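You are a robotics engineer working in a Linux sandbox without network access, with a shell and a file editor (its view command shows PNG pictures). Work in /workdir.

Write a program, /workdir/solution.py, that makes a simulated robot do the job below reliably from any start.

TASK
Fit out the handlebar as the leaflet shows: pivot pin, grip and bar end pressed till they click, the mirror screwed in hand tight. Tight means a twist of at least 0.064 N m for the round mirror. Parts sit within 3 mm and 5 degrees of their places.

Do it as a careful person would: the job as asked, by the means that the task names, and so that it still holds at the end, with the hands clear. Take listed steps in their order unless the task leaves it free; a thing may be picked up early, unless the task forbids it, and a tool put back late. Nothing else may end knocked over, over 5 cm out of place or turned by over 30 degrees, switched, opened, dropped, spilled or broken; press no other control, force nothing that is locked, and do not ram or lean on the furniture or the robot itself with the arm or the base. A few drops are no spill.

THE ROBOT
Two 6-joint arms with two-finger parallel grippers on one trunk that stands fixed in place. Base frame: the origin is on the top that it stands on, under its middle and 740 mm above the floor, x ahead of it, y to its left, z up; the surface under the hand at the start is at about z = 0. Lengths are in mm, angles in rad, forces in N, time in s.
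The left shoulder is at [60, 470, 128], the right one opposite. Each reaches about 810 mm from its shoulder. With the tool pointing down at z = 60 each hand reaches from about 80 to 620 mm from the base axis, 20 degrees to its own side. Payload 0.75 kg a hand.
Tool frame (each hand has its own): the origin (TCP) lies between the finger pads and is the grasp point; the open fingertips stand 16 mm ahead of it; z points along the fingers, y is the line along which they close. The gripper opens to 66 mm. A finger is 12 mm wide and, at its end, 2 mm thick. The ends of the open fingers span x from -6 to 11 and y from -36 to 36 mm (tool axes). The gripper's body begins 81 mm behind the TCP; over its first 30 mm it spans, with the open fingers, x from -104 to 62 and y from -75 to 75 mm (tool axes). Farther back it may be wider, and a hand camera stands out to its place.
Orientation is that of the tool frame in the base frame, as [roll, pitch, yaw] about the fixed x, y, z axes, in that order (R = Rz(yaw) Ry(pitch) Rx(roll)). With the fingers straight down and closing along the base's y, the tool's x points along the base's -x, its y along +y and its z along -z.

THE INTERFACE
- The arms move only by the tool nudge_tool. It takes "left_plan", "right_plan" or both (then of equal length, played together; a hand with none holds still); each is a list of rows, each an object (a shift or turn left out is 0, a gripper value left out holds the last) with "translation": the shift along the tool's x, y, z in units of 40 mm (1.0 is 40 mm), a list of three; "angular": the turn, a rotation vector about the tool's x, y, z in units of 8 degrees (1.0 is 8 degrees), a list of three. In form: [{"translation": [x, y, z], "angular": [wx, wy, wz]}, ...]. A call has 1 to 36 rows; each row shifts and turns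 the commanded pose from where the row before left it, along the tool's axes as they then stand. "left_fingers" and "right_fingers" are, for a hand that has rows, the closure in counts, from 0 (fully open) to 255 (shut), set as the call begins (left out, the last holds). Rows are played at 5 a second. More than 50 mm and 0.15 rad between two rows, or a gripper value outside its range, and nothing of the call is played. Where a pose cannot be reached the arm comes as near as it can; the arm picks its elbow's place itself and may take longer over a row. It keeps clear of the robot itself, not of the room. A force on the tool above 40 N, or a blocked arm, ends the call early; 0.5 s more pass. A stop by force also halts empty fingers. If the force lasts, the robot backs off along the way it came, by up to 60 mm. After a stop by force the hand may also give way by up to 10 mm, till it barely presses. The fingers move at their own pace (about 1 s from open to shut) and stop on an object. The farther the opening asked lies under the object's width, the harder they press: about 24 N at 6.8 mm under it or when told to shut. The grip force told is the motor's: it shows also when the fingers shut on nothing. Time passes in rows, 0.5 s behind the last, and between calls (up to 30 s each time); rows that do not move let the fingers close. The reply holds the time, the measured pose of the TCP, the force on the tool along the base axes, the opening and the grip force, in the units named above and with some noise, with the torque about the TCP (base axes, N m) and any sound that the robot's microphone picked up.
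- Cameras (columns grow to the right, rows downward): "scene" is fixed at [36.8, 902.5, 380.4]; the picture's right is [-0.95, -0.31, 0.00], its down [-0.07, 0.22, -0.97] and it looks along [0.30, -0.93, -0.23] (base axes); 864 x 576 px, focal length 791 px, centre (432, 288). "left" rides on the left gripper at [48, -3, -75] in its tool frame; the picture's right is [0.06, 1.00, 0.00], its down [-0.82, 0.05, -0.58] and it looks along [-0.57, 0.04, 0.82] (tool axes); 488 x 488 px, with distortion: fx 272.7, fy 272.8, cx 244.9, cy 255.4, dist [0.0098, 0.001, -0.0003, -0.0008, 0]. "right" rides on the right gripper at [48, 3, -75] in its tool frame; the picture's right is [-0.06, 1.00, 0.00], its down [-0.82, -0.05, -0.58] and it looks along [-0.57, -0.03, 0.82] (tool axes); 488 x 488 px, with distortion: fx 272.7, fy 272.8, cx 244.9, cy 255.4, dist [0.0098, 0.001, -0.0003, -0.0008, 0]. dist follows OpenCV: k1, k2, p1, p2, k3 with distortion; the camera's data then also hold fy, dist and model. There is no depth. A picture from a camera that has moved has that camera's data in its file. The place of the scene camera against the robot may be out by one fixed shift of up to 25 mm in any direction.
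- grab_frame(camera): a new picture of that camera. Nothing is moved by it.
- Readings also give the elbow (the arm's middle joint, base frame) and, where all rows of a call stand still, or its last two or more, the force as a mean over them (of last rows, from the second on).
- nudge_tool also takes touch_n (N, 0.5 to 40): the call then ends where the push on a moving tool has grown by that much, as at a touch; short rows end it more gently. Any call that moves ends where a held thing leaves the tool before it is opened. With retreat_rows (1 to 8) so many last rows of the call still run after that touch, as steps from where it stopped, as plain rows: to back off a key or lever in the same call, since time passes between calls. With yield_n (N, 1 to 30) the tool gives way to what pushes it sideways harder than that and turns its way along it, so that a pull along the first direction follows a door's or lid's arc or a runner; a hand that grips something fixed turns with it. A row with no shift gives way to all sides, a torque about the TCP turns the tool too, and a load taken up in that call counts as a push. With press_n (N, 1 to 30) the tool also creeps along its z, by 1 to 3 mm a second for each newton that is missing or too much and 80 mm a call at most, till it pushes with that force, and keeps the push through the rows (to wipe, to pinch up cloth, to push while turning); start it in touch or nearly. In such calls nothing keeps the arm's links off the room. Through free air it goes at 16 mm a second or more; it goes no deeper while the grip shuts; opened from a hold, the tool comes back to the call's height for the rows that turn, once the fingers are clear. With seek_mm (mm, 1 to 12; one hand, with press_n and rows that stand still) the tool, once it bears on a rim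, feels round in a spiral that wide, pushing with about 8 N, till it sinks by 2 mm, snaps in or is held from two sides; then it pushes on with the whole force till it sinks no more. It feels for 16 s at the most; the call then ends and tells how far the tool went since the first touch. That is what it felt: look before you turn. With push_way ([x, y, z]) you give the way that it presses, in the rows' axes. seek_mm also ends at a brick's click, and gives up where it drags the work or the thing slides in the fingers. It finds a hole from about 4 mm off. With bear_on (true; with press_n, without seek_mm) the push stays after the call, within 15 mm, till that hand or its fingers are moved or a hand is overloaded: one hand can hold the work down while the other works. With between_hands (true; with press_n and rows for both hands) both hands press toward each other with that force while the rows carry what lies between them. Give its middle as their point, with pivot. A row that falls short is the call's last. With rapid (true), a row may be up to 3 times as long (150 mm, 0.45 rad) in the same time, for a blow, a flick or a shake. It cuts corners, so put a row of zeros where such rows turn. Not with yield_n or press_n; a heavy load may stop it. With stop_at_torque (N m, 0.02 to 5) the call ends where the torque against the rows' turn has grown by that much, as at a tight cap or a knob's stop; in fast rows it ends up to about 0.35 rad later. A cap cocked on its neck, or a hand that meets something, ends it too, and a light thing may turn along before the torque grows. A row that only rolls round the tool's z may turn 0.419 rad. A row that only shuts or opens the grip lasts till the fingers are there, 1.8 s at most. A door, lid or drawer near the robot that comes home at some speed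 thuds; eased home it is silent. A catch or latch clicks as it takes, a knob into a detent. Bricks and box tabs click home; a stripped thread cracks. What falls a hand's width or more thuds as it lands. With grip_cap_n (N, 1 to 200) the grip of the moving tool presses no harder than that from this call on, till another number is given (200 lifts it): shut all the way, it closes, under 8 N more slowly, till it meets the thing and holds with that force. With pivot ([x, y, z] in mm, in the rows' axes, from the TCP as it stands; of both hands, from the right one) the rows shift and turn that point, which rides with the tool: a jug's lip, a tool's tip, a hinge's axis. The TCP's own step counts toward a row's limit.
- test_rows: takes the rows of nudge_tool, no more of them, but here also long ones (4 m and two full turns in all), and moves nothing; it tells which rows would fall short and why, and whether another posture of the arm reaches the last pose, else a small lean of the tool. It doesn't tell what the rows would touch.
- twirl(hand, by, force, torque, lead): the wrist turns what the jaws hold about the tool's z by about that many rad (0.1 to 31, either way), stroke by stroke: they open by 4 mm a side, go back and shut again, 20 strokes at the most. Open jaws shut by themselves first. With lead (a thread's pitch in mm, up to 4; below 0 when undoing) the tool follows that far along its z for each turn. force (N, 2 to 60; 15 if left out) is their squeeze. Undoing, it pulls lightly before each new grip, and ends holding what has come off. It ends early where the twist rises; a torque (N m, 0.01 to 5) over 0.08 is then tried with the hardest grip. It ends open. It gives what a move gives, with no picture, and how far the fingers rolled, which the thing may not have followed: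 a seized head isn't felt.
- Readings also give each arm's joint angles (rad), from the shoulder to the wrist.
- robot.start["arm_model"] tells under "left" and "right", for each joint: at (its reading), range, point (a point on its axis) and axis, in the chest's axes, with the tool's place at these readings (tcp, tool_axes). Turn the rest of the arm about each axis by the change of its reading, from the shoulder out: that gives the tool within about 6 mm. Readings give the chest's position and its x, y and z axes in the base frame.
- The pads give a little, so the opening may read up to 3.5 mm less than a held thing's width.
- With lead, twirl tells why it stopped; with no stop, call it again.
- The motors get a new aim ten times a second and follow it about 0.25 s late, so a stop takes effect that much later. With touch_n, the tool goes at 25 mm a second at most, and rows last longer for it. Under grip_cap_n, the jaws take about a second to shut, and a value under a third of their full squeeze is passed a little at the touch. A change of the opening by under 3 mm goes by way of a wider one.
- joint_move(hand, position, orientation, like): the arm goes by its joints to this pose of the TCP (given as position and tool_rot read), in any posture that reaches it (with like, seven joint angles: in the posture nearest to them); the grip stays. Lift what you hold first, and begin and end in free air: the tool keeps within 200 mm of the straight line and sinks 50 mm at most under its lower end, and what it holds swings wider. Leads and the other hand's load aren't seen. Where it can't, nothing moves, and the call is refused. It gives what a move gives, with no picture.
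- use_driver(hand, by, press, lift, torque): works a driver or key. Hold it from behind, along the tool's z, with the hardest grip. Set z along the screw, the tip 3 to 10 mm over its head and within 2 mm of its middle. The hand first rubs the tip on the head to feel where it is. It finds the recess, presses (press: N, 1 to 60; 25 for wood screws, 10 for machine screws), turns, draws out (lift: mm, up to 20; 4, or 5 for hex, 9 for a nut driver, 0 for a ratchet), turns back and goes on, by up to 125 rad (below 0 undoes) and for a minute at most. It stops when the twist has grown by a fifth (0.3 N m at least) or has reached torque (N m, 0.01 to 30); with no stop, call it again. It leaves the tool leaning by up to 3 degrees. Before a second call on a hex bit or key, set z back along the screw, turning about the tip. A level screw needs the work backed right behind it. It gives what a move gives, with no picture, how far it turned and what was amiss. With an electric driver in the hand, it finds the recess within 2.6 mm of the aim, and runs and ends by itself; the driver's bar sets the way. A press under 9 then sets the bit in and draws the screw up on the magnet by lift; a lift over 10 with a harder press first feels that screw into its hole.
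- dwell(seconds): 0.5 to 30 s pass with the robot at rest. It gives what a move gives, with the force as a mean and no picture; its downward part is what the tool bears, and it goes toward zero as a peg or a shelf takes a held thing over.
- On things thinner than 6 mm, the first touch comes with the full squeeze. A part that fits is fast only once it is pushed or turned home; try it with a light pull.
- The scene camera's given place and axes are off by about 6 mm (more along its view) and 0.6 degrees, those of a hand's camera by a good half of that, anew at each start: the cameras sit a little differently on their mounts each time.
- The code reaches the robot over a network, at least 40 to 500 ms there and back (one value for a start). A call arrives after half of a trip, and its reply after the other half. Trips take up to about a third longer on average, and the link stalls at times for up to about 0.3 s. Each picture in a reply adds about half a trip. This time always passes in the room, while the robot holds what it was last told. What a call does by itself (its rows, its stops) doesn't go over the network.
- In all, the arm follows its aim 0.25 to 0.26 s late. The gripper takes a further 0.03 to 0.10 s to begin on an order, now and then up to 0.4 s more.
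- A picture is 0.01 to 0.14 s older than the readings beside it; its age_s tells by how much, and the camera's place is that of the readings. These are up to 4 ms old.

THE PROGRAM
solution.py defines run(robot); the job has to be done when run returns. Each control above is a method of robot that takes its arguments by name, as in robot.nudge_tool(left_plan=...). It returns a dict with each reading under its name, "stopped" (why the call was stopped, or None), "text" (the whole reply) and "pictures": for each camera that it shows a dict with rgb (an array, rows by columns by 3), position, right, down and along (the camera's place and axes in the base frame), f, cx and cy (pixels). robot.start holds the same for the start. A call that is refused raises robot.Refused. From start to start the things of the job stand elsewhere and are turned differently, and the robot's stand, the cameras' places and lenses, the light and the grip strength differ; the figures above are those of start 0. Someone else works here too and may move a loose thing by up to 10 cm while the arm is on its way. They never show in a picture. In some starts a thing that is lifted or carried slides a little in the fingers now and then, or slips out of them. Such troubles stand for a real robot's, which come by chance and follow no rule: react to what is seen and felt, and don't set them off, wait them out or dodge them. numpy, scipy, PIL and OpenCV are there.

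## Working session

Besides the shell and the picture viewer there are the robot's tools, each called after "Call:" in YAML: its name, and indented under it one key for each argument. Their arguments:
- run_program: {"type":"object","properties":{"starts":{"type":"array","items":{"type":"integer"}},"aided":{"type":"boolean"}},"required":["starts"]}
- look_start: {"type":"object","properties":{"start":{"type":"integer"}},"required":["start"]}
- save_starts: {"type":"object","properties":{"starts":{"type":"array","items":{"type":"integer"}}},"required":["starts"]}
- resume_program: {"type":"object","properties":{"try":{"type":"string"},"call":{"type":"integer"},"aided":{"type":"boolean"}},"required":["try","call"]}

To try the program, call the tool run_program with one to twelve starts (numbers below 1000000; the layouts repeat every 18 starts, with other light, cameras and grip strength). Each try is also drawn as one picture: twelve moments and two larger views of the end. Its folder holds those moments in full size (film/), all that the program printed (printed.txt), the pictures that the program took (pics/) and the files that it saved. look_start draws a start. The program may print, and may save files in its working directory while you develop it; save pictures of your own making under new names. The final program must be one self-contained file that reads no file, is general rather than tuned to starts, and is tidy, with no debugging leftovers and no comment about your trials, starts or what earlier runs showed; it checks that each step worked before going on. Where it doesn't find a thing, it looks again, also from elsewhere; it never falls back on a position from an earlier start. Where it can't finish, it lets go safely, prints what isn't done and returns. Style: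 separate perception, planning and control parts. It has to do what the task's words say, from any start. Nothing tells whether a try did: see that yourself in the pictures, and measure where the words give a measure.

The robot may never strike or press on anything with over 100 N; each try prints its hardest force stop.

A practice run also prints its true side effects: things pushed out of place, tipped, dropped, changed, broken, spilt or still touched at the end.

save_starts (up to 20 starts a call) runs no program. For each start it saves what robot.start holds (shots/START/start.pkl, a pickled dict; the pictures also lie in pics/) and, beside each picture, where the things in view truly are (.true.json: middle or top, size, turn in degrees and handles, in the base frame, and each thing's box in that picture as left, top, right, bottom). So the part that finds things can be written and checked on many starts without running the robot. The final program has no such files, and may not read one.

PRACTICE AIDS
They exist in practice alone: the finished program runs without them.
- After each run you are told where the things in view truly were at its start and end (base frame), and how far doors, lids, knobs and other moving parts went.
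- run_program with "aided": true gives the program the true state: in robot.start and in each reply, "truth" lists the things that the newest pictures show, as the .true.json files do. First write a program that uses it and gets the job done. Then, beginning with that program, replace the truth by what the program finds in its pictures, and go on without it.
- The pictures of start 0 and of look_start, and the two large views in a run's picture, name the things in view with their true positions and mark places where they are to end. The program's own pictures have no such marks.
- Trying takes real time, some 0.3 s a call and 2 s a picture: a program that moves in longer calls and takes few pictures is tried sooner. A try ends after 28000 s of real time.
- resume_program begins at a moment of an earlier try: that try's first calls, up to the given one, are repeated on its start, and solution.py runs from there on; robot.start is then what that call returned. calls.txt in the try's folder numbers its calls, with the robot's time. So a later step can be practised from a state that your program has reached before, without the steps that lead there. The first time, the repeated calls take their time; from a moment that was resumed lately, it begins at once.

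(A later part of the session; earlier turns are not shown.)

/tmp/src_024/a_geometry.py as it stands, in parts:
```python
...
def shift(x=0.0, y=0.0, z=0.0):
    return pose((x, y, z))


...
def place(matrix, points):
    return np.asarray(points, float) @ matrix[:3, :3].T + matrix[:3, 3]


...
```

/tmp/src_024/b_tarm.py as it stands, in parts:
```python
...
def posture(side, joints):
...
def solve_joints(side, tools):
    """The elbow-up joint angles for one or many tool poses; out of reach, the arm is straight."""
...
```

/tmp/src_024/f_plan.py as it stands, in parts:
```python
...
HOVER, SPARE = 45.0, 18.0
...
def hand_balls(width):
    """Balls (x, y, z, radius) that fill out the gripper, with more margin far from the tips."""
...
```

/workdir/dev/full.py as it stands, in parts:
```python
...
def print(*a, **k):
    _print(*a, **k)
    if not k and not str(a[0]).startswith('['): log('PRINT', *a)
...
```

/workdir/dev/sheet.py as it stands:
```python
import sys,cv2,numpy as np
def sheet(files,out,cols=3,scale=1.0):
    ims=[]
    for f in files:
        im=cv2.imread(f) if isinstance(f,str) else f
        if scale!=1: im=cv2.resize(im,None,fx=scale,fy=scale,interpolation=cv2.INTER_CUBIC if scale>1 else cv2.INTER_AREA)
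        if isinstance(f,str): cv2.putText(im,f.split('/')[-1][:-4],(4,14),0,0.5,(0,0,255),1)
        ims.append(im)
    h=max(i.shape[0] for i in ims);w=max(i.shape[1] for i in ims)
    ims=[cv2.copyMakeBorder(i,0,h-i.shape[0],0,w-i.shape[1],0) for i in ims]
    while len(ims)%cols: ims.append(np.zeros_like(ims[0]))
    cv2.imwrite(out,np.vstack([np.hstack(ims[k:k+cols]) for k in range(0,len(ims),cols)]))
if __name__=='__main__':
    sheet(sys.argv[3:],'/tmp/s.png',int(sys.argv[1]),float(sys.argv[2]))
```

View /tmp/a.png

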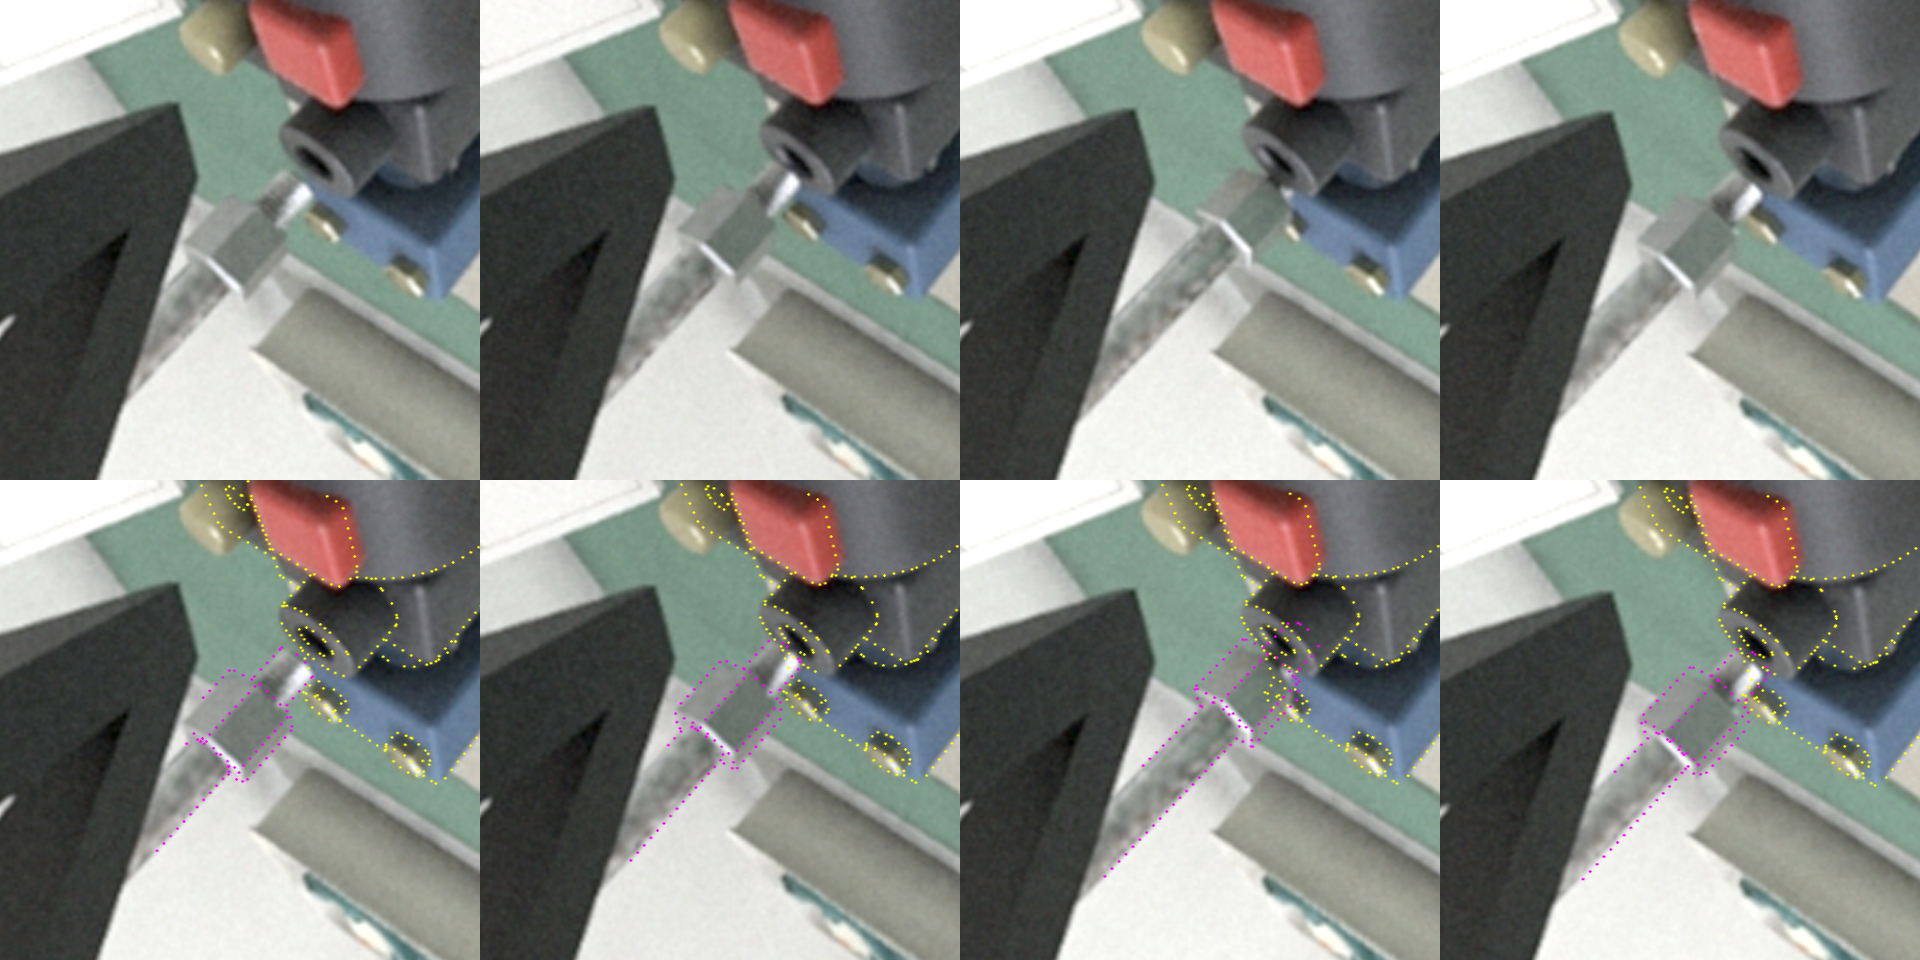

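View /tmp/s.png

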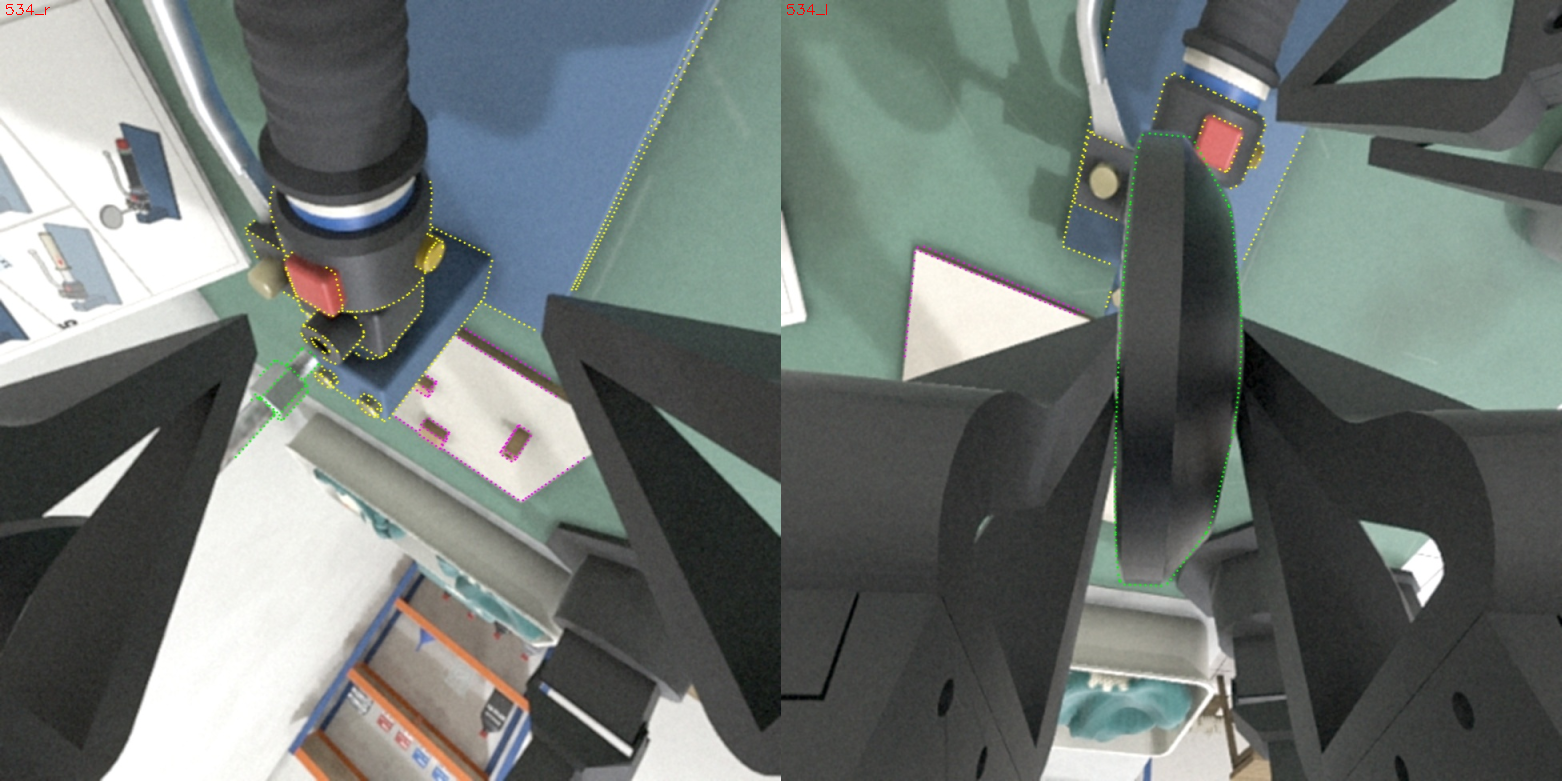

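```bash
cd /workdir; for d in runs/023* runs/024*; do echo "== $d: $(grep -c '> find' $d/log.txt) finds; $(grep -E 'PRINT|REPLY' $d/log.txt | cut -d' ' -f1,3- | cut -c1-150 | tr '\n' '|' | cut -c1-900)"; done
```

```text
== runs/023_start0: 2 finds; [67 PRINT fit the brake lever: no way to take the brake lever|[71 PRINT fit the brake lever: no way to take the brake lever|[75 PRINT fit the brake lever: no way to take the brake lever|[79 PRINT fit the brake lever: no way to take the brake lever|[83 PRINT fit the brake lever: no way to take the brake lever|[87 PRINT fit the brake lever: no way to take the brake lever|[89 PRINT Not done: fit the brake lever; fit the pivot pin; fit the thrust ring; fit the throttle tube; fit the hand grip; fit the bar end; fit the mi|
== runs/023_start1: 2 finds; [43 REPLY nudge_tool ['stopped in row 10 (right hand): the force on the tool passed its limit at 40 N (the readings are from after the stop); the comm|[48 PRINT turn the stub to the arms: a move ended early (stopped in row 10 (right hand): the force on the tool passed its limit at 40 N (the readings |[62 REPLY nudge_tool ['stopped in row 9 (right hand): the force on the tool passed its limit at 40 N (the readings are from after the stop); the comma|[67 PRINT turn the stub to the arms: a move ended early (stopped in row 9 (right hand): the force on the tool passed its limit at 40 N (the readings a|[203 REPLY nudge_tool ['heard: snap']|[206 PRINT fit the pivot pin: the pivot pin is not seen in the hand|[216 PRINT fit the pivot pin: the pivot pin is not seen in the hand|[226 PRINT fit the pivot pin: the pivot pin is not seen in the hand|[236 PRINT fit the pivot pin: the pivot pin is not see
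== runs/023_start10: 2 finds; [140 REPLY nudge_tool ['heard: snap']|[143 PRINT fit the pivot pin: the pivot pin is not seen in the hand|[153 PRINT fit the pivot pin: the pivot pin is not seen in the hand|[163 PRINT fit the pivot pin: the pivot pin is not seen in the hand|[173 PRINT fit the pivot pin: the pivot pin is not seen in the hand|[183 PRINT fit the pivot pin: the pivot pin is not seen in the hand|[193 PRINT fit the pivot pin: the pivot pin is not seen in the hand|[199 PRINT Not done: fit the pivot pin; fit the thrust ring; fit the throttle tube; fit the hand grip; fit the bar end; fit the mirror|
== runs/023_start3: 2 finds; [47 REPLY nudge_tool ['stopped in row 36 (right hand): the held thing left the tool; the commanded pose is now the measured one']|[52 PRINT turn the stub to the arms: a move ended early (stopped in row 36 (right hand): the held thing left the tool; the commanded pose is now the m|[60 PRINT turn the stub to the arms: the stub is not where it was|[170 PRINT fit the pivot pin: the pivot pin is not seen in the hand|[180 PRINT fit the pivot pin: the pivot pin is not seen in the hand|[190 PRINT fit the pivot pin: the pivot pin is not seen in the hand|[200 PRINT fit the pivot pin: the pivot pin is not seen in the hand|[210 PRINT fit the pivot pin: the pivot pin is not seen in the hand|[220 PRINT fit the pivot pin: the pivot pin is not seen in the hand|[226 PRINT Not done: fit the pivot pin; fit the thrust ring; fit the throttle tube; fit the hand grip; fit the bar end; fit the mirror|
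== runs/023_start5: 2 finds; [54 PRINT fit the brake lever: no way to take the brake lever|[58 PRINT fit the brake lever: no way to take the brake lever|[62 PRINT fit the brake lever: no way to take the brake lever|[66 PRINT fit the brake lever: no way to take the brake lever|[70 PRINT fit the brake lever: no way to take the brake lever|[74 PRINT fit the brake lever: no way to take the brake lever|[76 PRINT Not done: fit the brake lever; fit the pivot pin; fit the thrust ring; fit the throttle tube; fit the hand grip; fit the bar end; fit the mi|
== runs/023_start7: 2 finds; [43 REPLY nudge_tool ['stopped in row 15 (right hand): the held thing left the tool; the commanded pose is now the measured one']|[48 PRINT turn the stub to the arms: a move ended early (stopped in row 15 (right hand): the held thing left the tool; the commanded pose is now the m|[134 REPLY nudge_tool ['heard: snap']|[137 PRINT fit the pivot pin: the pivot pin is not seen in the hand|[147 PRINT fit the pivot pin: the pivot pin is not seen in the hand|[157 PRINT fit the pivot pin: the pivot pin is not seen in the hand|[167 PRINT fit the pivot pin: the pivot pin is not seen in the hand|[177 PRINT fit the pivot pin: the pivot pin is not seen in the hand|[187 PRINT fit the pivot pin: the pivot pin is not seen in the hand|[193 PRINT Not done: fit the pivot pin; fit the thrust ring; fit the throttle tube; fit the hand grip; fit the bar end; fit the mirror|
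== runs/024_start11: 2 finds; [171 REPLY nudge_tool ['heard: snap']|[345 REPLY nudge_tool ['heard: snap']|[395 REPLY nudge_tool ['heard: snap']|[555 PRINT The handlebar is fitted out.|
== runs/024_start12: 3 finds; [154 REPLY nudge_tool ['heard: snap']|[178 PRINT fit the thrust ring: the fingers missed the thrust ring|[192 PRINT fit the thrust ring: the thrust ring is not where it was|[202 PRINT fit the thrust ring: the thrust ring is not where it was|[209 PRINT fit the thrust ring: the thrust ring is not where it was|[248 PRINT fit the thrust ring: the thrust ring is not where it was|[259 PRINT fit the thrust ring: the thrust ring is not where it was|[261 PRINT Not done: fit the thrust ring; fit the throttle tube; fit the hand grip; fit the bar end; fit the mirror|
== runs/024_start13: 2 finds; [130 REPLY nudge_tool ['heard: snap']|[299 REPLY nudge_tool ['heard: snap']|[320 REPLY nudge_tool ["right hand out of reach, approached as far as the arm can: row 3 (row 3: the arm would meet the robot's body; short by 4.0 mm |[320 PRINT fit the bar end: a move ended early (out of reach)|[334 REPLY nudge_tool ["right hand out of reach, approached as far as the arm can: row 3 (row 3: the arm would meet the robot's body; short by 4.0 mm |[334 PRINT fit the bar end: a move ended early (out of reach)|[349 REPLY nudge_tool ["right hand out of reach, approached as far as the arm can: row 3 (row 3: the arm would meet the robot's body; short by 3.0 mm |[349 PRINT fit the bar end: a move ended early (out of reach)|[363 REPLY nudge_tool ["right hand out of reach, approached as far as the arm can: row 3 (row 3: the arm would meet the robot's body; short by 4.0 mm |[363 PRINT fit the bar end: a move
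== runs/024_start14: 4 finds; [66 REPLY nudge_tool ['stopped in row 1 (left hand): the held thing left the tool; the commanded pose is now the measured one']|[66 PRINT fit the brake lever: a move ended early (stopped in row 1 (left hand): the held thing left the tool; the commanded pose is now the measured |[92 REPLY nudge_tool ['stopped in row 8 (left hand): the held thing left the tool; the commanded pose is now the measured one']|[92 PRINT fit the brake lever: a move ended early (stopped in row 8 (left hand): the held thing left the tool; the commanded pose is now the measured |[191 REPLY nudge_tool ['heard: snap']|[381 REPLY nudge_tool ['heard: snap']|[437 REPLY nudge_tool ['heard: snap']|[597 PRINT The handlebar is fitted out.|
== runs/024_start15: 2 finds; [135 REPLY nudge_tool ['heard: snap']|[291 REPLY nudge_tool ['heard: snap']|[340 REPLY nudge_tool ['heard: snap']|[501 PRINT The handlebar is fitted out.|
== runs/024_start16: 2 finds; [153 REPLY nudge_tool ['heard: snap']|[314 REPLY nudge_tool ['heard: snap']|[366 REPLY nudge_tool ['heard: snap']|[519 PRINT The handlebar is fitted out.|
== runs/024_start17: 2 finds; [189 REPLY nudge_tool ['heard: snap']|[361 REPLY nudge_tool ['heard: snap']|[412 REPLY nudge_tool ['heard: snap']|[580 PRINT The handlebar is fitted out.|
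== runs/024_start2: 2 finds; [180 PRINT fit the brake lever: the brake lever is not home|[247 REPLY nudge_tool ['heard: snap']|[415 REPLY nudge_tool ['heard: snap']|[470 REPLY nudge_tool ['heard: snap']|[631 PRINT The handlebar is fitted out.|
== runs/024_start4: 3 finds; [152 PRINT find the loose parts: the pivot pin was not found|[267 REPLY nudge_tool ['heard: snap']|[436 REPLY nudge_tool ['heard: snap']|[495 REPLY nudge_tool ['heard: snap']|[606 PRINT fit the mirror: the mirror does not go in|[684 PRINT fit the mirror: the mirror does not go in|[781 PRINT fit the mirror: the mirror does not go in|[811 PRINT fit the mirror: the mirror is not home|[954 PRINT The handlebar is fitted out.|
== runs/024_start6: 2 finds; [158 REPLY nudge_tool ['heard: snap']|[330 REPLY nudge_tool ['heard: snap']|[378 REPLY nudge_tool ['heard: snap']|[530 PRINT The handlebar is fitted out.|
== runs/024_start8: 2 finds; [141 REPLY nudge_tool ['heard: snap']|[320 REPLY nudge_tool ['heard: snap']|[375 REPLY nudge_tool ['heard: snap']|[526 PRINT The handlebar is fitted out.|
== runs/024_start9: 2 finds; [158 REPLY nudge_tool ['heard: snap']|[331 REPLY nudge_tool ['heard: snap']|[392 REPLY nudge_tool ['heard: snap']|[543 PRINT The handlebar is fitted out.|
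```

```bash
cd /workdir; awk '/STEP turn the stub/{p=1} p' runs/024_start14/log.txt | grep -v "see .*\(stub\|board\)" | sed 's/ R \[.*//' | cut -c1-170 | head -75
```

```text
[50 199s] STEP turn the stub to the arms True sim 100 s cpu 29 s
[50 199s] checkpoint 3
[50 199s] > locate left brake lever
[51 207s]    call nudge_tool L [160.3, 277.5, 98.1] [2.2, -4.5, 0.8] 66.0
[52 209s]    call dwell L [160.2, 277.6, 98.0] [0.5, -3.0, 0.0] 66.0
[53 211s]   see 053_l brake lever OK sup 0.79 n 173 like 0.73  moved [-0.9 -0.7 -2.1] [ 3.2 -0.7  0.5]
[53 211s] > take left brake lever
[53 211s] > hover left brake lever
[54 214s]    call nudge_tool L [196.3, 287.3, 75.0] [1.2, -2.8, -0.3] 66.0
[55 214s]    call dwell L [196.2, 287.4, 74.9] [1.7, -2.5, 0.0] 66.0
[56 216s]   see 056_l brake lever OK sup 0.76 n 181 like 0.96  moved [0.5 0.6 0.5] [ 1.2  0.5 -0.5]
[57 217s]    call nudge_tool L [196.0, 287.7, 75.0] [1.4, 0.9, -1.7] 27.1
[58 219s]    call nudge_tool L [196.2, 288.5, 43.7] [1.4, -0.5, -2.0] 27.1
[59 220s]    call nudge_tool L [196.2, 288.6, 43.7] [0.7, -0.8, -2.1] 27.1
[60 222s]    call nudge_tool L [195.3, 290.1, 42.8] [-1.7, 2.0, -1.4] 27.1
[60 222s]   settle left True 2 from [-1.7 -1.2 -1.5] [-0.  -0.  -0.3] to [ 0.1 -0.7 -0.4] [-0.1  0.6 -0.3] trim [ 1.8  0.3  1.   0.  -1.7  2. ]
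[61 223s]    call nudge_tool L [195.8, 288.6, 30.0] [1.5, -1.0, 0.5] 27.1
[62 225s]    call nudge_tool L [194.8, 290.0, 28.2] [-0.3, 1.2, -2.6] 27.1
[63 226s]    call nudge_tool L [195.4, 290.2, 28.4] [0.7, 0.0, -1.6] 27.1
[63 226s]   settle left True 2 from [-1.2 -1.5 -1.8] [-0.  -0.1 -0.3] to [ 0.2 -0.7 -0. ] [-0.1  0.6 -0.1] trim [ 3.7 -0.1  1.   0.  -3.1  3.9]
[64 228s]    call nudge_tool L [195.5, 290.1, 28.5] [0.9, -1.8, -0.2] 8.6
[65 231s]    call nudge_tool L [195.7, 290.2, 64.7] [-0.6, -0.4, -0.3] 0.0
[65 231s] > present left brake lever
[66 233s] REPLY nudge_tool ['stopped in row 1 (left hand): the held thing left the tool; the commanded pose is now the measured one']
[66 233s]    call nudge_tool L [196.4, 288.9, 65.9] [0.5, -0.5, 1.9] 0.0
[66 233s] PRINT fit the brake lever: a move ended early (stopped in row 1 (left hand): the held thing left the tool; the commanded pose is now the measured one)
[66 233s] > recover
[67 235s]    call dwell L [196.3, 289.0, 65.5] [0.5, -2.3, 1.6] 0.0
[68 236s]    call nudge_tool L [196.3, 289.1, 65.4] [1.4, -0.6, 2.2] 9.9
[68 236s] > draw_back left 25
[69 238s]    call nudge_tool L [196.4, 289.8, 91.5] [-1.5, 3.0, -2.2] 9.9
[70 239s]    call nudge_tool L [196.4, 289.8, 91.6] [0.5, -0.4, 0.6] 65.3
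[70 239s] > locate left brake lever
[70 239s] > find brake lever
[70 239s] > overview left
[71 243s]    call joint_move L [196.3, 289.8, 91.6] [-0.4, 2.6, -1.9] 65.3
[72 244s]    call nudge_tool L [238.1, 266.3, 267.3] [-0.8, 1.9, -4.5] 65.3
[73 246s]    call dwell L [238.2, 266.2, 267.5] [-1.9, 1.4, -3.0] 65.3
[74 250s]   sightings 074_l brake lever ['0.73 [196. 285.] r0', '0.31 [177. 246.] r0', '0.27 [162. 287.] r1']
[74 250s] > confirm brake lever
[75 255s]    call nudge_tool L [187.6, 305.6, 104.7] [-0.5, -1.5, 0.8] 65.3
[76 257s]    call dwell L [187.7, 305.7, 104.6] [-0.5, -0.9, 0.8] 65.3
[77 259s]   sightings 077_l brake lever ['0.67 [197. 284.] r0', '0.30 [150. 301.] r0', '0.29 [203. 286.] r1']
[77 259s]   see 077_l brake lever OK sup 0.73 n 203 like 0.87  moved [1.4 3.  1.4] [ 9.1  5.6 -1.5]
[78 270s]    call nudge_tool L [234.1, 236.2, 83.1] [-4.6, 4.8, 0.0] 65.3
[79 271s]    call nudge_tool L [234.2, 236.1, 83.1] [-0.4, 0.6, -2.1] 65.3
[80 272s]    call dwell L [234.4, 236.0, 83.3] [-0.7, 0.4, -1.8] 65.3
[81 274s]   see 081_l brake lever OK sup 0.74 n 169 like 0.83  moved [ 0.2  0.2 -0.2] [ 1.1 -0.1 -0.4]
[81 274s] > take left brake lever
[81 274s] > hover left brake lever
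[82 284s]    call nudge_tool L [196.9, 284.0, 74.5] [-0.5, 0.6, 0.6] 65.3
[83 286s]    call dwell L [197.0, 283.9, 74.6] [-0.4, 0.4, -0.8] 65.3
[84 288s]   see 084_l brake lever OK sup 0.74 n 203 like 0.87  moved [0.2 0.1 0.1] [ 0.5 -0.  -0. ]
[85 290s]    call nudge_tool L [197.0, 283.9, 74.6] [0.0, 0.1, 0.0] 26.4
[86 291s]    call nudge_tool L [195.3, 277.4, 43.9] [-0.5, -0.1, -1.8] 26.4
[86 291s]   settle left True 0 from [-1.1  0.2 -1. ] [-0.2 -0.2  0.1] to [-1.1  0.2 -1. ] [-0.2 -0.2  0.1] trim [ 0.1 -0.   0.   0.  -0.1  0.1]
[87 293s]    call nudge_tool L [193.9, 273.6, 30.7] [-1.5, 0.2, -2.3] 26.4
[88 294s]    call nudge_tool L [193.1, 274.2, 30.4] [-2.2, 2.3, -1.3] 26.4
[89 295s]    call nudge_tool L [192.6, 275.4, 29.4] [-0.8, 1.0, -2.6] 26.4
[90 296s]    call nudge_tool L [192.9, 274.7, 29.5] [1.3, -1.7, -0.5] 26.4
[90 296s]   settle left False 3 from [-1.4 -0.5 -1.4] [ 0.1 -0.5 -0. ] to [ 0.2 -0.3 -0.2] [0.1 0.2 0.2] trim [ 0.1  0.9  0.   0.7 -1.7 -1.6]
[91 297s]    call nudge_tool L [193.0, 274.6, 29.7] [-0.6, -0.2, 1.4] 8.6
[92 300s] REPLY nudge_tool ['stopped in row 8 (left hand): the held thing left the tool; the commanded pose is now the measured one']
[92 300s]    call nudge_tool L [193.4, 276.3, 66.1] [-0.3, 0.4, -0.1] 0.0
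[92 300s] PRINT fit the brake lever: a move ended early (stopped in row 8 (left hand): the held thing left the tool; the commanded pose is now the measured one)
[92 300s] > recover
[93 301s]    call dwell L [193.5, 276.3, 66.2] [-0.6, 0.3, 0.1] 0.0
[94 302s]    call nudge_tool L [193.5, 276.2, 66.2] [0.1, 1.3, 1.7] 9.9
[94 302s] > draw_back left 25
[95 303s]    call nudge_tool L [196.0, 280.0, 94.0] [-2.0, 1.7, -2.6] 9.9
[96 304s]    call nudge_tool L [195.8, 280.2, 94.1] [1.0, 0.2, -0.8] 66.0
[96 304s] > locate left brake lever
[96 304s] > find brake lever
[96 304s] > overview left
[97 308s]    call joint_move L [196.1, 280.0, 94.3] [-0.6, 1.1, -1.5] 66.0
```

```bash
cd /workdir; grep -E "sightings|> (find|confirm|check)|STEP|PRINT" runs/024_start4/log.txt | awk '/STEP find the loose/{exit} {print}' | grep -v "sightings.*\(board\|stub\|leaflet\)" | cut -c1-150 | head -70; echo; grep -E "sightings|> (find|confirm|check)|STEP|PRINT" runs/024_start17/log.txt | awk '/STEP find the loose/{exit} {print}' | cut -c1-150 | head -70
```

```text
[12 64s] STEP find the stub and the boards True sim 25 s cpu 11 s
[12 64s] > find brake lever
[15 84s]   sightings 015_l brake lever ['0.45 [307. 271.] r0', '0.18 [363. 182.] r1', '0.16 [258. 201.] r0']
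[15 84s] > confirm brake lever
[18 104s]   sightings 018_l brake lever ['0.56 [304. 272.] r0', '0.20 [308. 274.] r1', '0.18 [359. 187.] r1']
[18 104s] > find pivot pin
[21 118s]   sightings 021_l pivot pin ['0.08 [326. 346.] r0', '0.03 [240. 266.] r2', '0.00 [378.  68.] r1']
[24 129s]   sightings 024_l pivot pin ['0.14 [245. 270.] r0', '0.09 [241. 265.] r2', '0.00 [358.  74.] r1']
[27 142s]   sightings 027_l pivot pin ['0.02 [474. 283.] r1', '0.02 [486. 354.] r1', '0.00 [379.  93.] r0']
[30 153s]   sightings 030_l pivot pin ['0.10 [296. 410.] r1', '0.09 [466. 380.] r1', '0.08 [226. 417.] r1']
[33 165s]   sightings 033_l pivot pin ['0.18 [232. 261.] r0', '0.02 [326. 170.] r1', '0.01 [304. 174.] r1']
[37 176s]   sightings 037_l pivot pin ['0.32 [190.  99.] r0', '0.26 [189.  98.] r1', '0.17 [178.  97.] r2']
[40 187s]   sightings 040_l pivot pin ['0.62 [190. 100.] r0']
[40 187s] > confirm pivot pin
[43 200s]   sightings 043_l pivot pin ['0.31 [192.  99.] r0', '0.28 [184. 103.] r2', '0.06 [261. 182.] r1']
[46 210s]   sightings 046_l pivot pin ['0.18 [ 426. -229.] r1', '0.16 [182.  99.] r1', '0.14 [190.  98.] r0']
[49 222s]   sightings 049_l pivot pin ['0.49 [190. 101.] r0', '0.45 [190.  80.] r1', '0.24 [190.  75.] r2']
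[52 235s]   sightings 052_l pivot pin ['0.92 [192.  99.] r0', '0.67 [193.  96.] r2']
[56 254s]   sightings 056_r pivot pin ['0.36 [335. 166.] r1', '0.34 [431. 150.] r1', '0.29 [372. 160.] r1']
[56 254s] > confirm pivot pin
[59 269s]   sightings 059_l pivot pin ['0.00 [424. 151.] r1', '0.00 [211. 102.] r2', '0.00 [351.  68.] r1']
[59 269s] > confirm pivot pin
[62 278s]   sightings 062_l pivot pin ['0.00 [418.   3.] r1']
[66 292s]   sightings 066_r pivot pin ['0.41 [284. 175.] r1', '0.35 [277. 178.] r1', '0.35 [321. 168.] r1']
[66 292s] > confirm pivot pin
[69 303s]   sightings 069_l pivot pin ['0.00 [273.  22.] r1', '0.00 [350.  67.] r1', '0.00 [327.  58.] r1']
[73 318s]   sightings 073_r pivot pin ['0.63 [190.  98.] r0', '0.47 [190. 115.] r2', '0.41 [190. 107.] r1']
[76 328s]   sightings 076_r pivot pin ['0.13 [ 228. -309.] r0', '0.11 [ 224. -310.] r2', '0.00 [369. -70.] r1']
[79 338s]   sightings 079_r pivot pin ['0.44 [199.  86.] r0']
[82 348s]   sightings 082_r pivot pin ['0.52 [190.  99.] r0', '0.42 [190. 116.] r1', '0.23 [192. 123.] r2']
[85 362s]   sightings 085_r pivot pin ['0.04 [ 231. -319.] r0', '0.01 [ 201. -479.] r1', '0.01 [ 447. -450.] r1']
[88 373s]   sightings 088_r pivot pin ['0.05 [ 462. -434.] r1', '0.03 [ 449. -452.] r1', '0.02 [ 449. -256.] r1']
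[91 385s]   sightings 091_r pivot pin ['0.04 [ 228. -312.] r2', '0.00 [ 279. -127.] r1', '0.00 [ 160. -119.] r1']
[94 396s]   sightings 094_l pivot pin ['0.08 [238. 275.] r0', '0.01 [242. 265.] r2', '0.01 [225. 259.] r1']
[97 405s]   sightings 097_l pivot pin ['0.29 [193. 110.] r0', '0.25 [191.  88.] r1', '0.00 [191.  86.] r2']
[100 413s]   sightings 100_l pivot pin ['0.00 [477. 287.] r1']
[103 426s]   sightings 103_l pivot pin ['0.00 [172. 492.] r1', '0.00 [172. 442.] r1', '0.00 [ 57. 577.] r2']
[106 436s]   sightings 106_l pivot pin ['0.31 [171. 221.] r1', '0.25 [180. 271.] r1', '0.24 [170. 221.] r1']
[110 451s]   sightings 110_l pivot pin ['0.64 [191. 100.] r0', '0.57 [201. 100.] r2']
[113 461s]   sightings 113_l pivot pin []
[116 469s]   sightings 116_l pivot pin ['0.11 [282. 180.] r1', '0.09 [307. 175.] r1', '0.06 [332. 170.] r1']
[119 479s]   sightings 119_l pivot pin ['0.02 [190. 551.] r1', '0.02 [181. 534.] r0', '0.00 [178. 551.] r2']
[123 494s]   sightings 123_l pivot pin ['0.63 [192. 101.] r0', '0.50 [199.  87.] r1', '0.49 [202.  81.] r2']
[127 509s]   sightings 127_r pivot pin ['0.50 [194.  89.] r0', '0.50 [189. 112.] r1', '0.23 [188. 116.] r2']
[130 520s]   sightings 130_r pivot pin ['0.00 [390. -56.] r1', '0.00 [372. -68.] r1', '0.00 [361. -74.] r1']
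[133 530s]   sightings 133_r pivot pin ['0.47 [192.  99.] r0', '0.44 [189. 118.] r1', '0.21 [188. 126.] r2']
[136 540s]   sightings 136_r pivot pin ['0.08 [ 236. -323.] r0', '0.07 [ 229. -312.] r2', '0.00 [ 267. -140.] r1']
[139 550s]   sightings 139_r pivot pin ['0.01 [ 449. -451.] r1']
[142 562s]   sightings 142_r pivot pin ['0.07 [ 237. -321.] r0', '0.00 [ 222. -200.] r0', '0.00 [ 142. -447.] r1']
[145 572s]   sightings 145_r pivot pin ['0.00 [ 235. -196.] r0', '0.00 [ 214. -176.] r2', '0.00 [ 133. -380.] r1']
[149 586s]   sightings 149_r pivot pin ['0.03 [ 463. -433.] r1']
[152 595s]   sightings 152_r pivot pin ['0.14 [ 231. -308.] r0', '0.00 [ 164. -409.] r1', '0.00 [ 183. -451.] r1']
[152 595s] PRINT find the loose parts: the pivot pin was not found
[153 598s] > find pivot pin
[156 606s]   sightings 156_l pivot pin ['0.47 [187.  90.] r2', '0.33 [194. 105.] r0', '0.09 [189.  93.] r1']
[156 606s] > confirm pivot pin
[159 617s]   sightings 159_l pivot pin ['0.66 [191. 101.] r0', '0.47 [197.  95.] r2']

[7 21s]   sightings 007_l grip board ['0.19 [325. 294.] r0', '0.18 [325. 294.] r0', '0.12 [293. 266.] r0']
[7 27s]   sightings 007_r grip board ['0.86 [ 348. -374.] r0', '0.33 [ 348. -374.] r0']
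[7 28s]   sightings 007_l lever board ['0.68 [325. 294.] r0', '0.14 [325. 294.] r0']
[7 30s]   sightings 007_r lever board ['0.25 [ 629. -181.] r0', '0.23 [ 602. -145.] r0', '0.21 [ 602. -149.] r0']
[7 31s]   sightings 007_l handlebar stub []
[7 33s]   sightings 007_r handlebar stub ['0.30 [226. -35.] r0', '0.15 [555. -99.] r0', '0.14 [226. -35.] r0']
[7 33s]   sightings 007_l leaflet ['0.46 [472. -96.] r0']
[7 34s]   sightings 007_r leaflet ['0.71 [500. -72.] r0', '0.36 [504.  -8.] r0', '0.25 [512.  56.] r0']
[12 54s]   sightings 012_l handlebar stub ['0.34 [233. -35.] r0', '0.23 [233. -32.] r0']
[12 57s]   sightings 012_r handlebar stub ['0.40 [230. -35.] r0', '0.18 [233. -32.] r0', '0.12 [270. -89.] r0']
[15 65s]   sightings 015_l handlebar stub ['0.46 [237. -30.] r0', '0.28 [122. -16.] r0', '0.20 [241. -30.] r0']
[18 75s]   sightings 018_r handlebar stub ['0.58 [233. -31.] r0', '0.24 [233. -31.] r0']
[21 86s]   sightings 021_l handlebar stub []
[24 97s]   sightings 024_r handlebar stub ['0.28 [237. -29.] r0', '0.27 [ 220. -147.] r0', '0.18 [240. -29.] r0']
[27 110s]   sightings 027_l handlebar stub ['0.60 [233. -31.] r0', '0.23 [230. -31.] r0']
[27 110s] > check_stub left
[31 122s] > check_stub right
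[35 135s] STEP find the stub and the boards True sim 67 s cpu 20 s
[35 135s] > find brake lever
[38 145s]   sightings 038_l brake lever ['0.24 [277. 193.] r1', '0.16 [279. 404.] r0', '0.15 [281. 404.] r1']
[41 153s]   sightings 041_l brake lever ['0.12 [274. 404.] r0', '0.12 [206. 330.] r1', '0.12 [274. 404.] r1']
[44 162s]   sightings 044_l brake lever ['0.25 [235. 608.] r0', '0.22 [466. 608.] r0', '0.21 [381. 410.] r1']
[47 171s]   sightings 047_l brake lever ['0.38 [485. 599.] r0', '0.37 [485. 601.] r1', '0.30 [585. 601.] r1']
[47 171s] > confirm brake lever
[50 180s]   sightings 050_l brake lever ['0.22 [522. 613.] r0', '0.21 [452. 613.] r0', '0.20 [486. 613.] r0']
[53 191s]   sightings 053_l brake lever ['0.82 [411. 141.] r0', '0.34 [436. 109.] r0']
[53 191s] > confirm brake lever
[56 201s]   sightings 056_l brake lever ['0.71 [413. 143.] r0', '0.33 [438. 107.] r0']
[56 201s] > find pivot pin
[59 211s]   sightings 059_l pivot pin ['0.32 [143. 274.] r0', '0.23 [142. 273.] r1', '0.10 [133. 271.] r2']
[62 219s]   sightings 062_l pivot pin ['0.30 [144. 274.] r0', '0.23 [141. 273.] r1', '0.13 [130. 269.] r2']
[65 231s]   sightings 065_l pivot pin ['0.02 [429. 425.] r1', '0.01 [383. 423.] r1', '0.01 [330. 422.] r1']
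[68 243s]   sightings 068_l pivot pin ['0.11 [265. 267.] r0', '0.05 [327. 358.] r0', '0.00 [359. -93.] r1']
[71 254s]   sightings 071_l pivot pin ['0.39 [141. 274.] r0', '0.14 [138. 273.] r2']
[71 254s] > confirm pivot pin
[74 263s]   sightings 074_l pivot pin ['0.57 [141. 274.] r0', '0.42 [136. 268.] r2']
```

```bash
cd /workdir; python dev/sheet.py 3 0.62 runs/024_start4/ov/043_l.jpg runs/024_start4/ov/037_l.jpg runs/024_start17/ov/059_l.jpg runs/024_start17/ov/012_l.jpg runs/024_start17/ov/012_r.jpg runs/024_start17/ov/015_l.jpg
```

```text
(no output)
```

View /tmp/s.png

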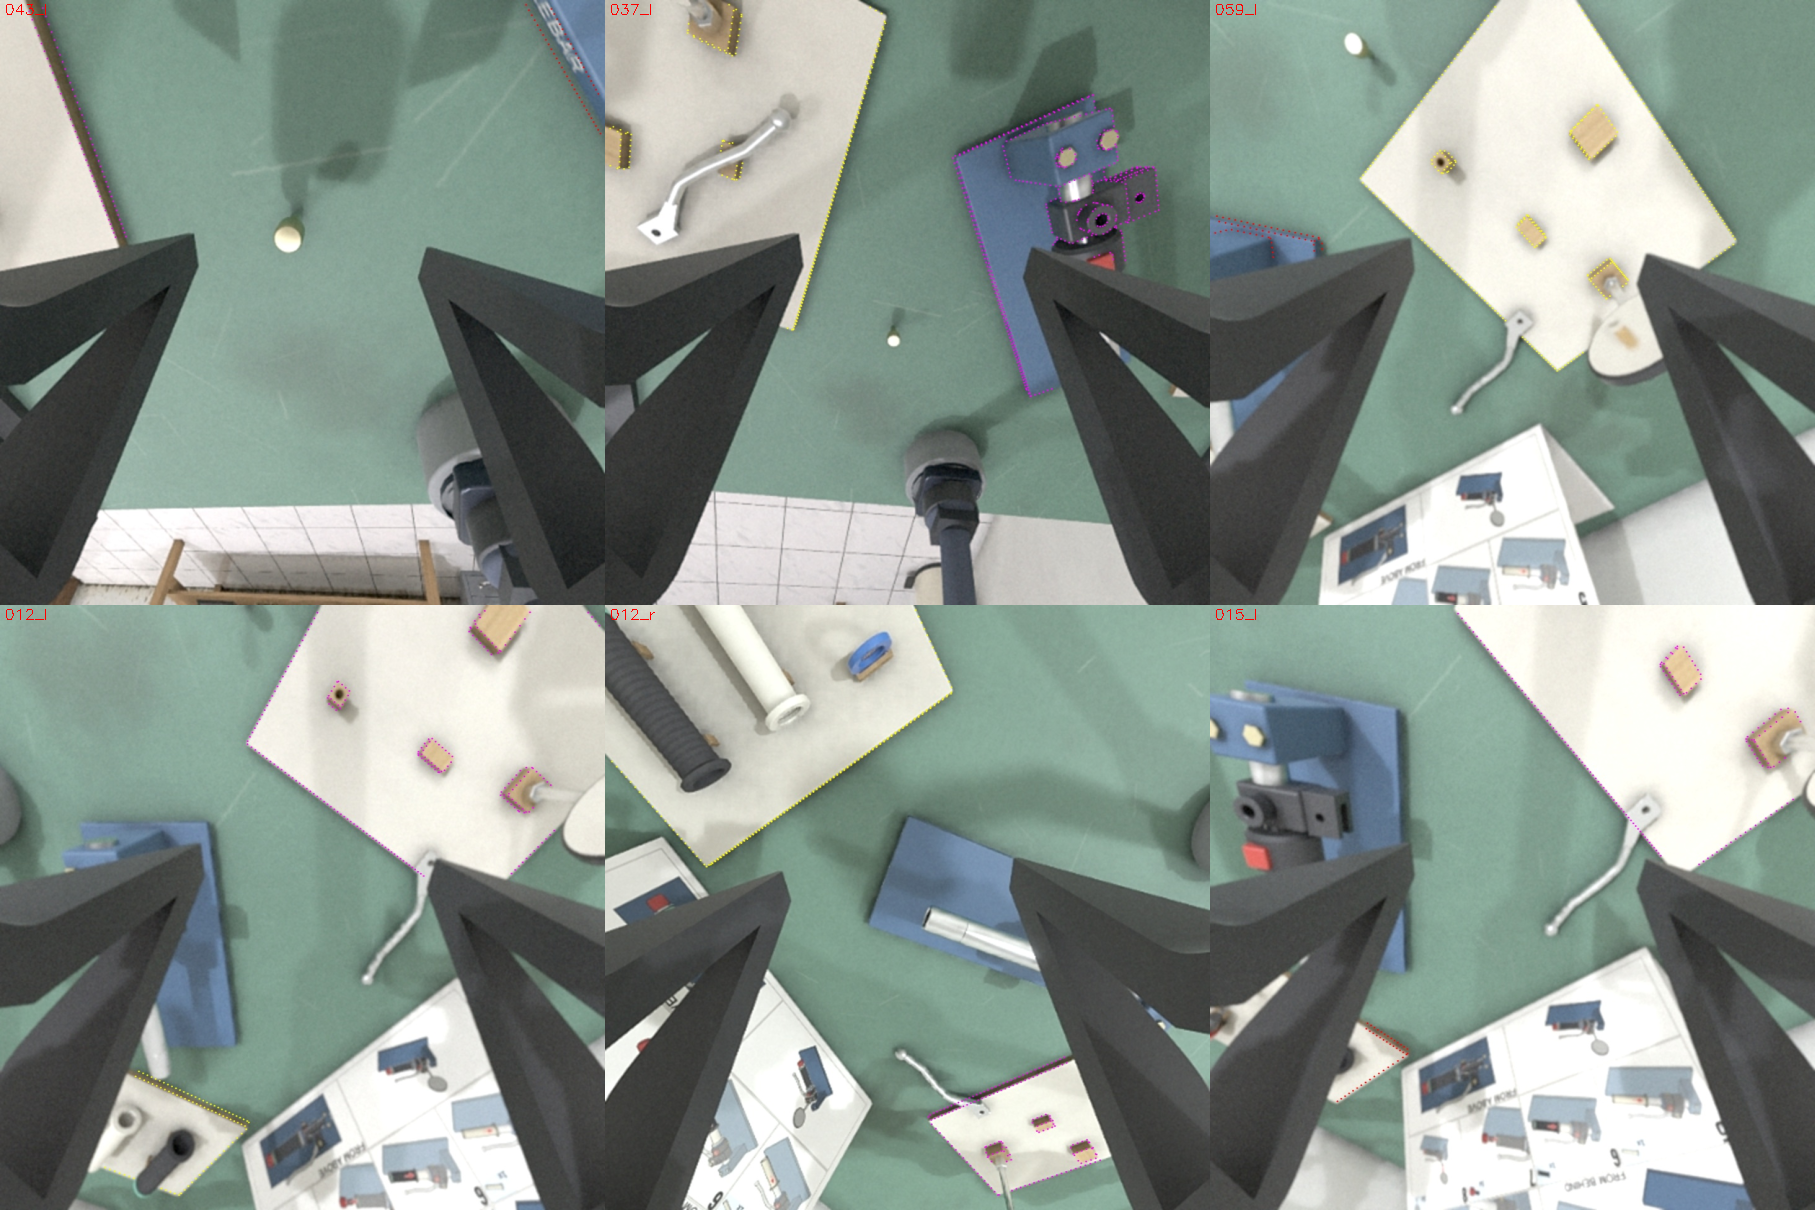

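```bash
cd /workdir; sed -n '/^\[31[0-9] /,/^\[322 /p' runs/024_start13/log.txt | sed 's/ L \[.* R / R /' | cut -c1-330; cat > /tmp/z13.py <<'E'
exec(open('/workdir/dev/lib.py').read())
D=pickle.load(open('/workdir/runs/024_start13/joints.pkl','rb'))
import re
for f in sorted(glob.glob('/workdir/runs/024_start13/ov/3[0-9][0-9]_r.pkl')):
    d=pickle.load(open(f,'rb')); T=d['arms']['right'][0]
    if T[2,3]<100 and T[1,3]<-250:
        G=T@shift(z=HOVER); q=solve_joints('right',G); L=posture('right',q)
        b=hand_balls(50); P=place(G,b[:,:3]); r=np.linalg.norm(P[:,:2]-(60,-470),axis=1)-b[:,3]; i=r.argmin()
        print(f[-9:],G[:3,3].round(),'x',G[:3,0].round(2),'z',G[:3,2].round(2),'q',q,'wrist',L.wrist.round(),'near',r[i].round(),P[i].round(),b[i])
E
OMP_NUM_THREADS=1 python /tmp/z13.py
```

```text
[310 810s]    call nudge_tool R [220.1, -341.3, 92.7] [-1.0, -1.3, -1.2] 65.9 t 492.5
[311 811s]    call dwell R [220.1, -341.2, 92.7] [-0.2, -0.6, -1.2] 65.9 t 493.6
[312 813s]   see 312_r bar end OK sup 0.91 n 92 like 0.76  moved [0.3 0.6 0.8] [ 0.  -0.   0.7]
[312 813s] > take right bar end
[312 813s] > hover right bar end
[313 817s]    call nudge_tool R [197.8, -370.1, 83.4] [1.4, 1.6, 0.5] 65.9 t 498.6
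[314 818s]    call dwell R [197.7, -370.1, 83.4] [1.4, 1.4, 0.3] 65.9 t 499.6
[315 819s]   see 315_r handlebar stub OK sup 0.82 n 96 like 0.73  moved [ 0.5 -0.  -0.4] [ 0.  -0.1 -0. ]
[315 819s]   see 315_r bar end OK sup 0.81 n 89 like 0.73  moved [-0.1 -0.5  0. ] [ 0.2  0.1 -0.4]
[316 821s]    call nudge_tool R [197.4, -369.8, 83.3] [1.2, 1.2, -0.1] 49.0 t 501.3
[317 822s]    call nudge_tool R [192.2, -370.6, 52.7] [4.0, 3.1, 0.4] 49.0 t 503.2
[318 823s]    call nudge_tool R [191.9, -370.4, 52.6] [-1.0, -0.5, -0.3] 49.0 t 504.4
[319 824s]    call nudge_tool R [191.8, -370.3, 52.6] [0.4, -1.2, 2.4] 49.0 t 505.6
[319 824s]   settle right True 2 from [-0.8 -1.5 -0.3] [ 0.1 -0.1  0.2] to [-1.1 -1.1 -0.2] [0.1 0.1 0.1] trim [-0.8 -0.1 -0.   0.2  2.1 -2.4]
[320 825s] REPLY nudge_tool ["right hand out of reach, approached as far as the arm can: row 3 (row 3: the arm would meet the robot's body; short by 4.0 mm and 0.0 rad)"]
[320 825s]    call nudge_tool R [190.2, -370.7, 43.8] [1.3, -0.5, 3.5] 49.0 t 506.9
[320 825s] PRINT fit the bar end: a move ended early (out of reach)
[320 825s] > recover
[321 826s]    call dwell R [189.7, -370.7, 43.3] [0.1, -1.0, 2.7] 49.0 t 509.0
[322 827s]    call nudge_tool R [189.0, -370.8, 42.4] [-1.3, -1.6, 1.7] 58.7 t 510.0
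312_r.pkl [ 207. -354.   53.] x [ 0.65 -0.76 -0.  ] z [-0.28 -0.24 -0.93] q [ 0.68 -0.09  2.37 -0.01  1.25 -1.59] wrist [ 263. -307.  239.] near 139.0 [ 178. -358.  162.] [-16.  62. -93.  24.]
315_r.pkl [ 188. -373.   40.] x [ 0.05 -1.    0.  ] z [-0.17 -0.01 -0.99] q [ 0.55 -0.32  2.6   0.09  1.02 -1.13] wrist [ 222. -371.  237.] near 91.0 [ 144. -391.  142.] [ 16.  62. -93.  24.]
328_r.pkl [ 203. -390.   56.] x [-0.46 -0.88 -0.12] z [-0.06  0.17 -0.98] q [ 0.29 -0.48  2.65  0.22  0.99 -0.92] wrist [ 215. -424.  252.] near 93.0 [ 147. -392.  153.] [ 16.  62. -93.  24.]
331_r.pkl [ 187. -373.   40.] x [ 0.04 -1.   -0.  ] z [-0.17 -0.01 -0.99] q [ 0.55 -0.33  2.6   0.1   1.01 -1.12] wrist [ 220. -372.  237.] near 90.0 [ 142. -391.  142.] [ 16.  62. -93.  24.]
345_r.pkl [ 188. -373.   40.] x [ 0.04 -1.    0.  ] z [-0.16 -0.01 -0.99] q [ 0.55 -0.33  2.61  0.09  1.01 -1.11] wrist [ 220. -372.  238.] near 90.0 [ 142. -391.  142.] [ 16.  62. -93.  24.]
360_r.pkl [ 186. -374.   40.] x [ 0.04 -1.    0.  ] z [-0.14 -0.01 -0.99] q [ 0.56 -0.35  2.62  0.08  1.   -1.1 ] wrist [ 215. -372.  238.] near 88.0 [ 139. -391.  141.] [ 16.  62. -93.  24.]
374_r.pkl [ 188. -373.   39.] x [ 0.04 -1.    0.  ] z [-0.3  -0.01 -0.95] q [ 0.48 -0.22  2.54  0.14  1.11 -1.21] wrist [ 249. -371.  230.] near 102.0 [ 158. -391.  147.] [ 16.  62. -93.  24.]
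```

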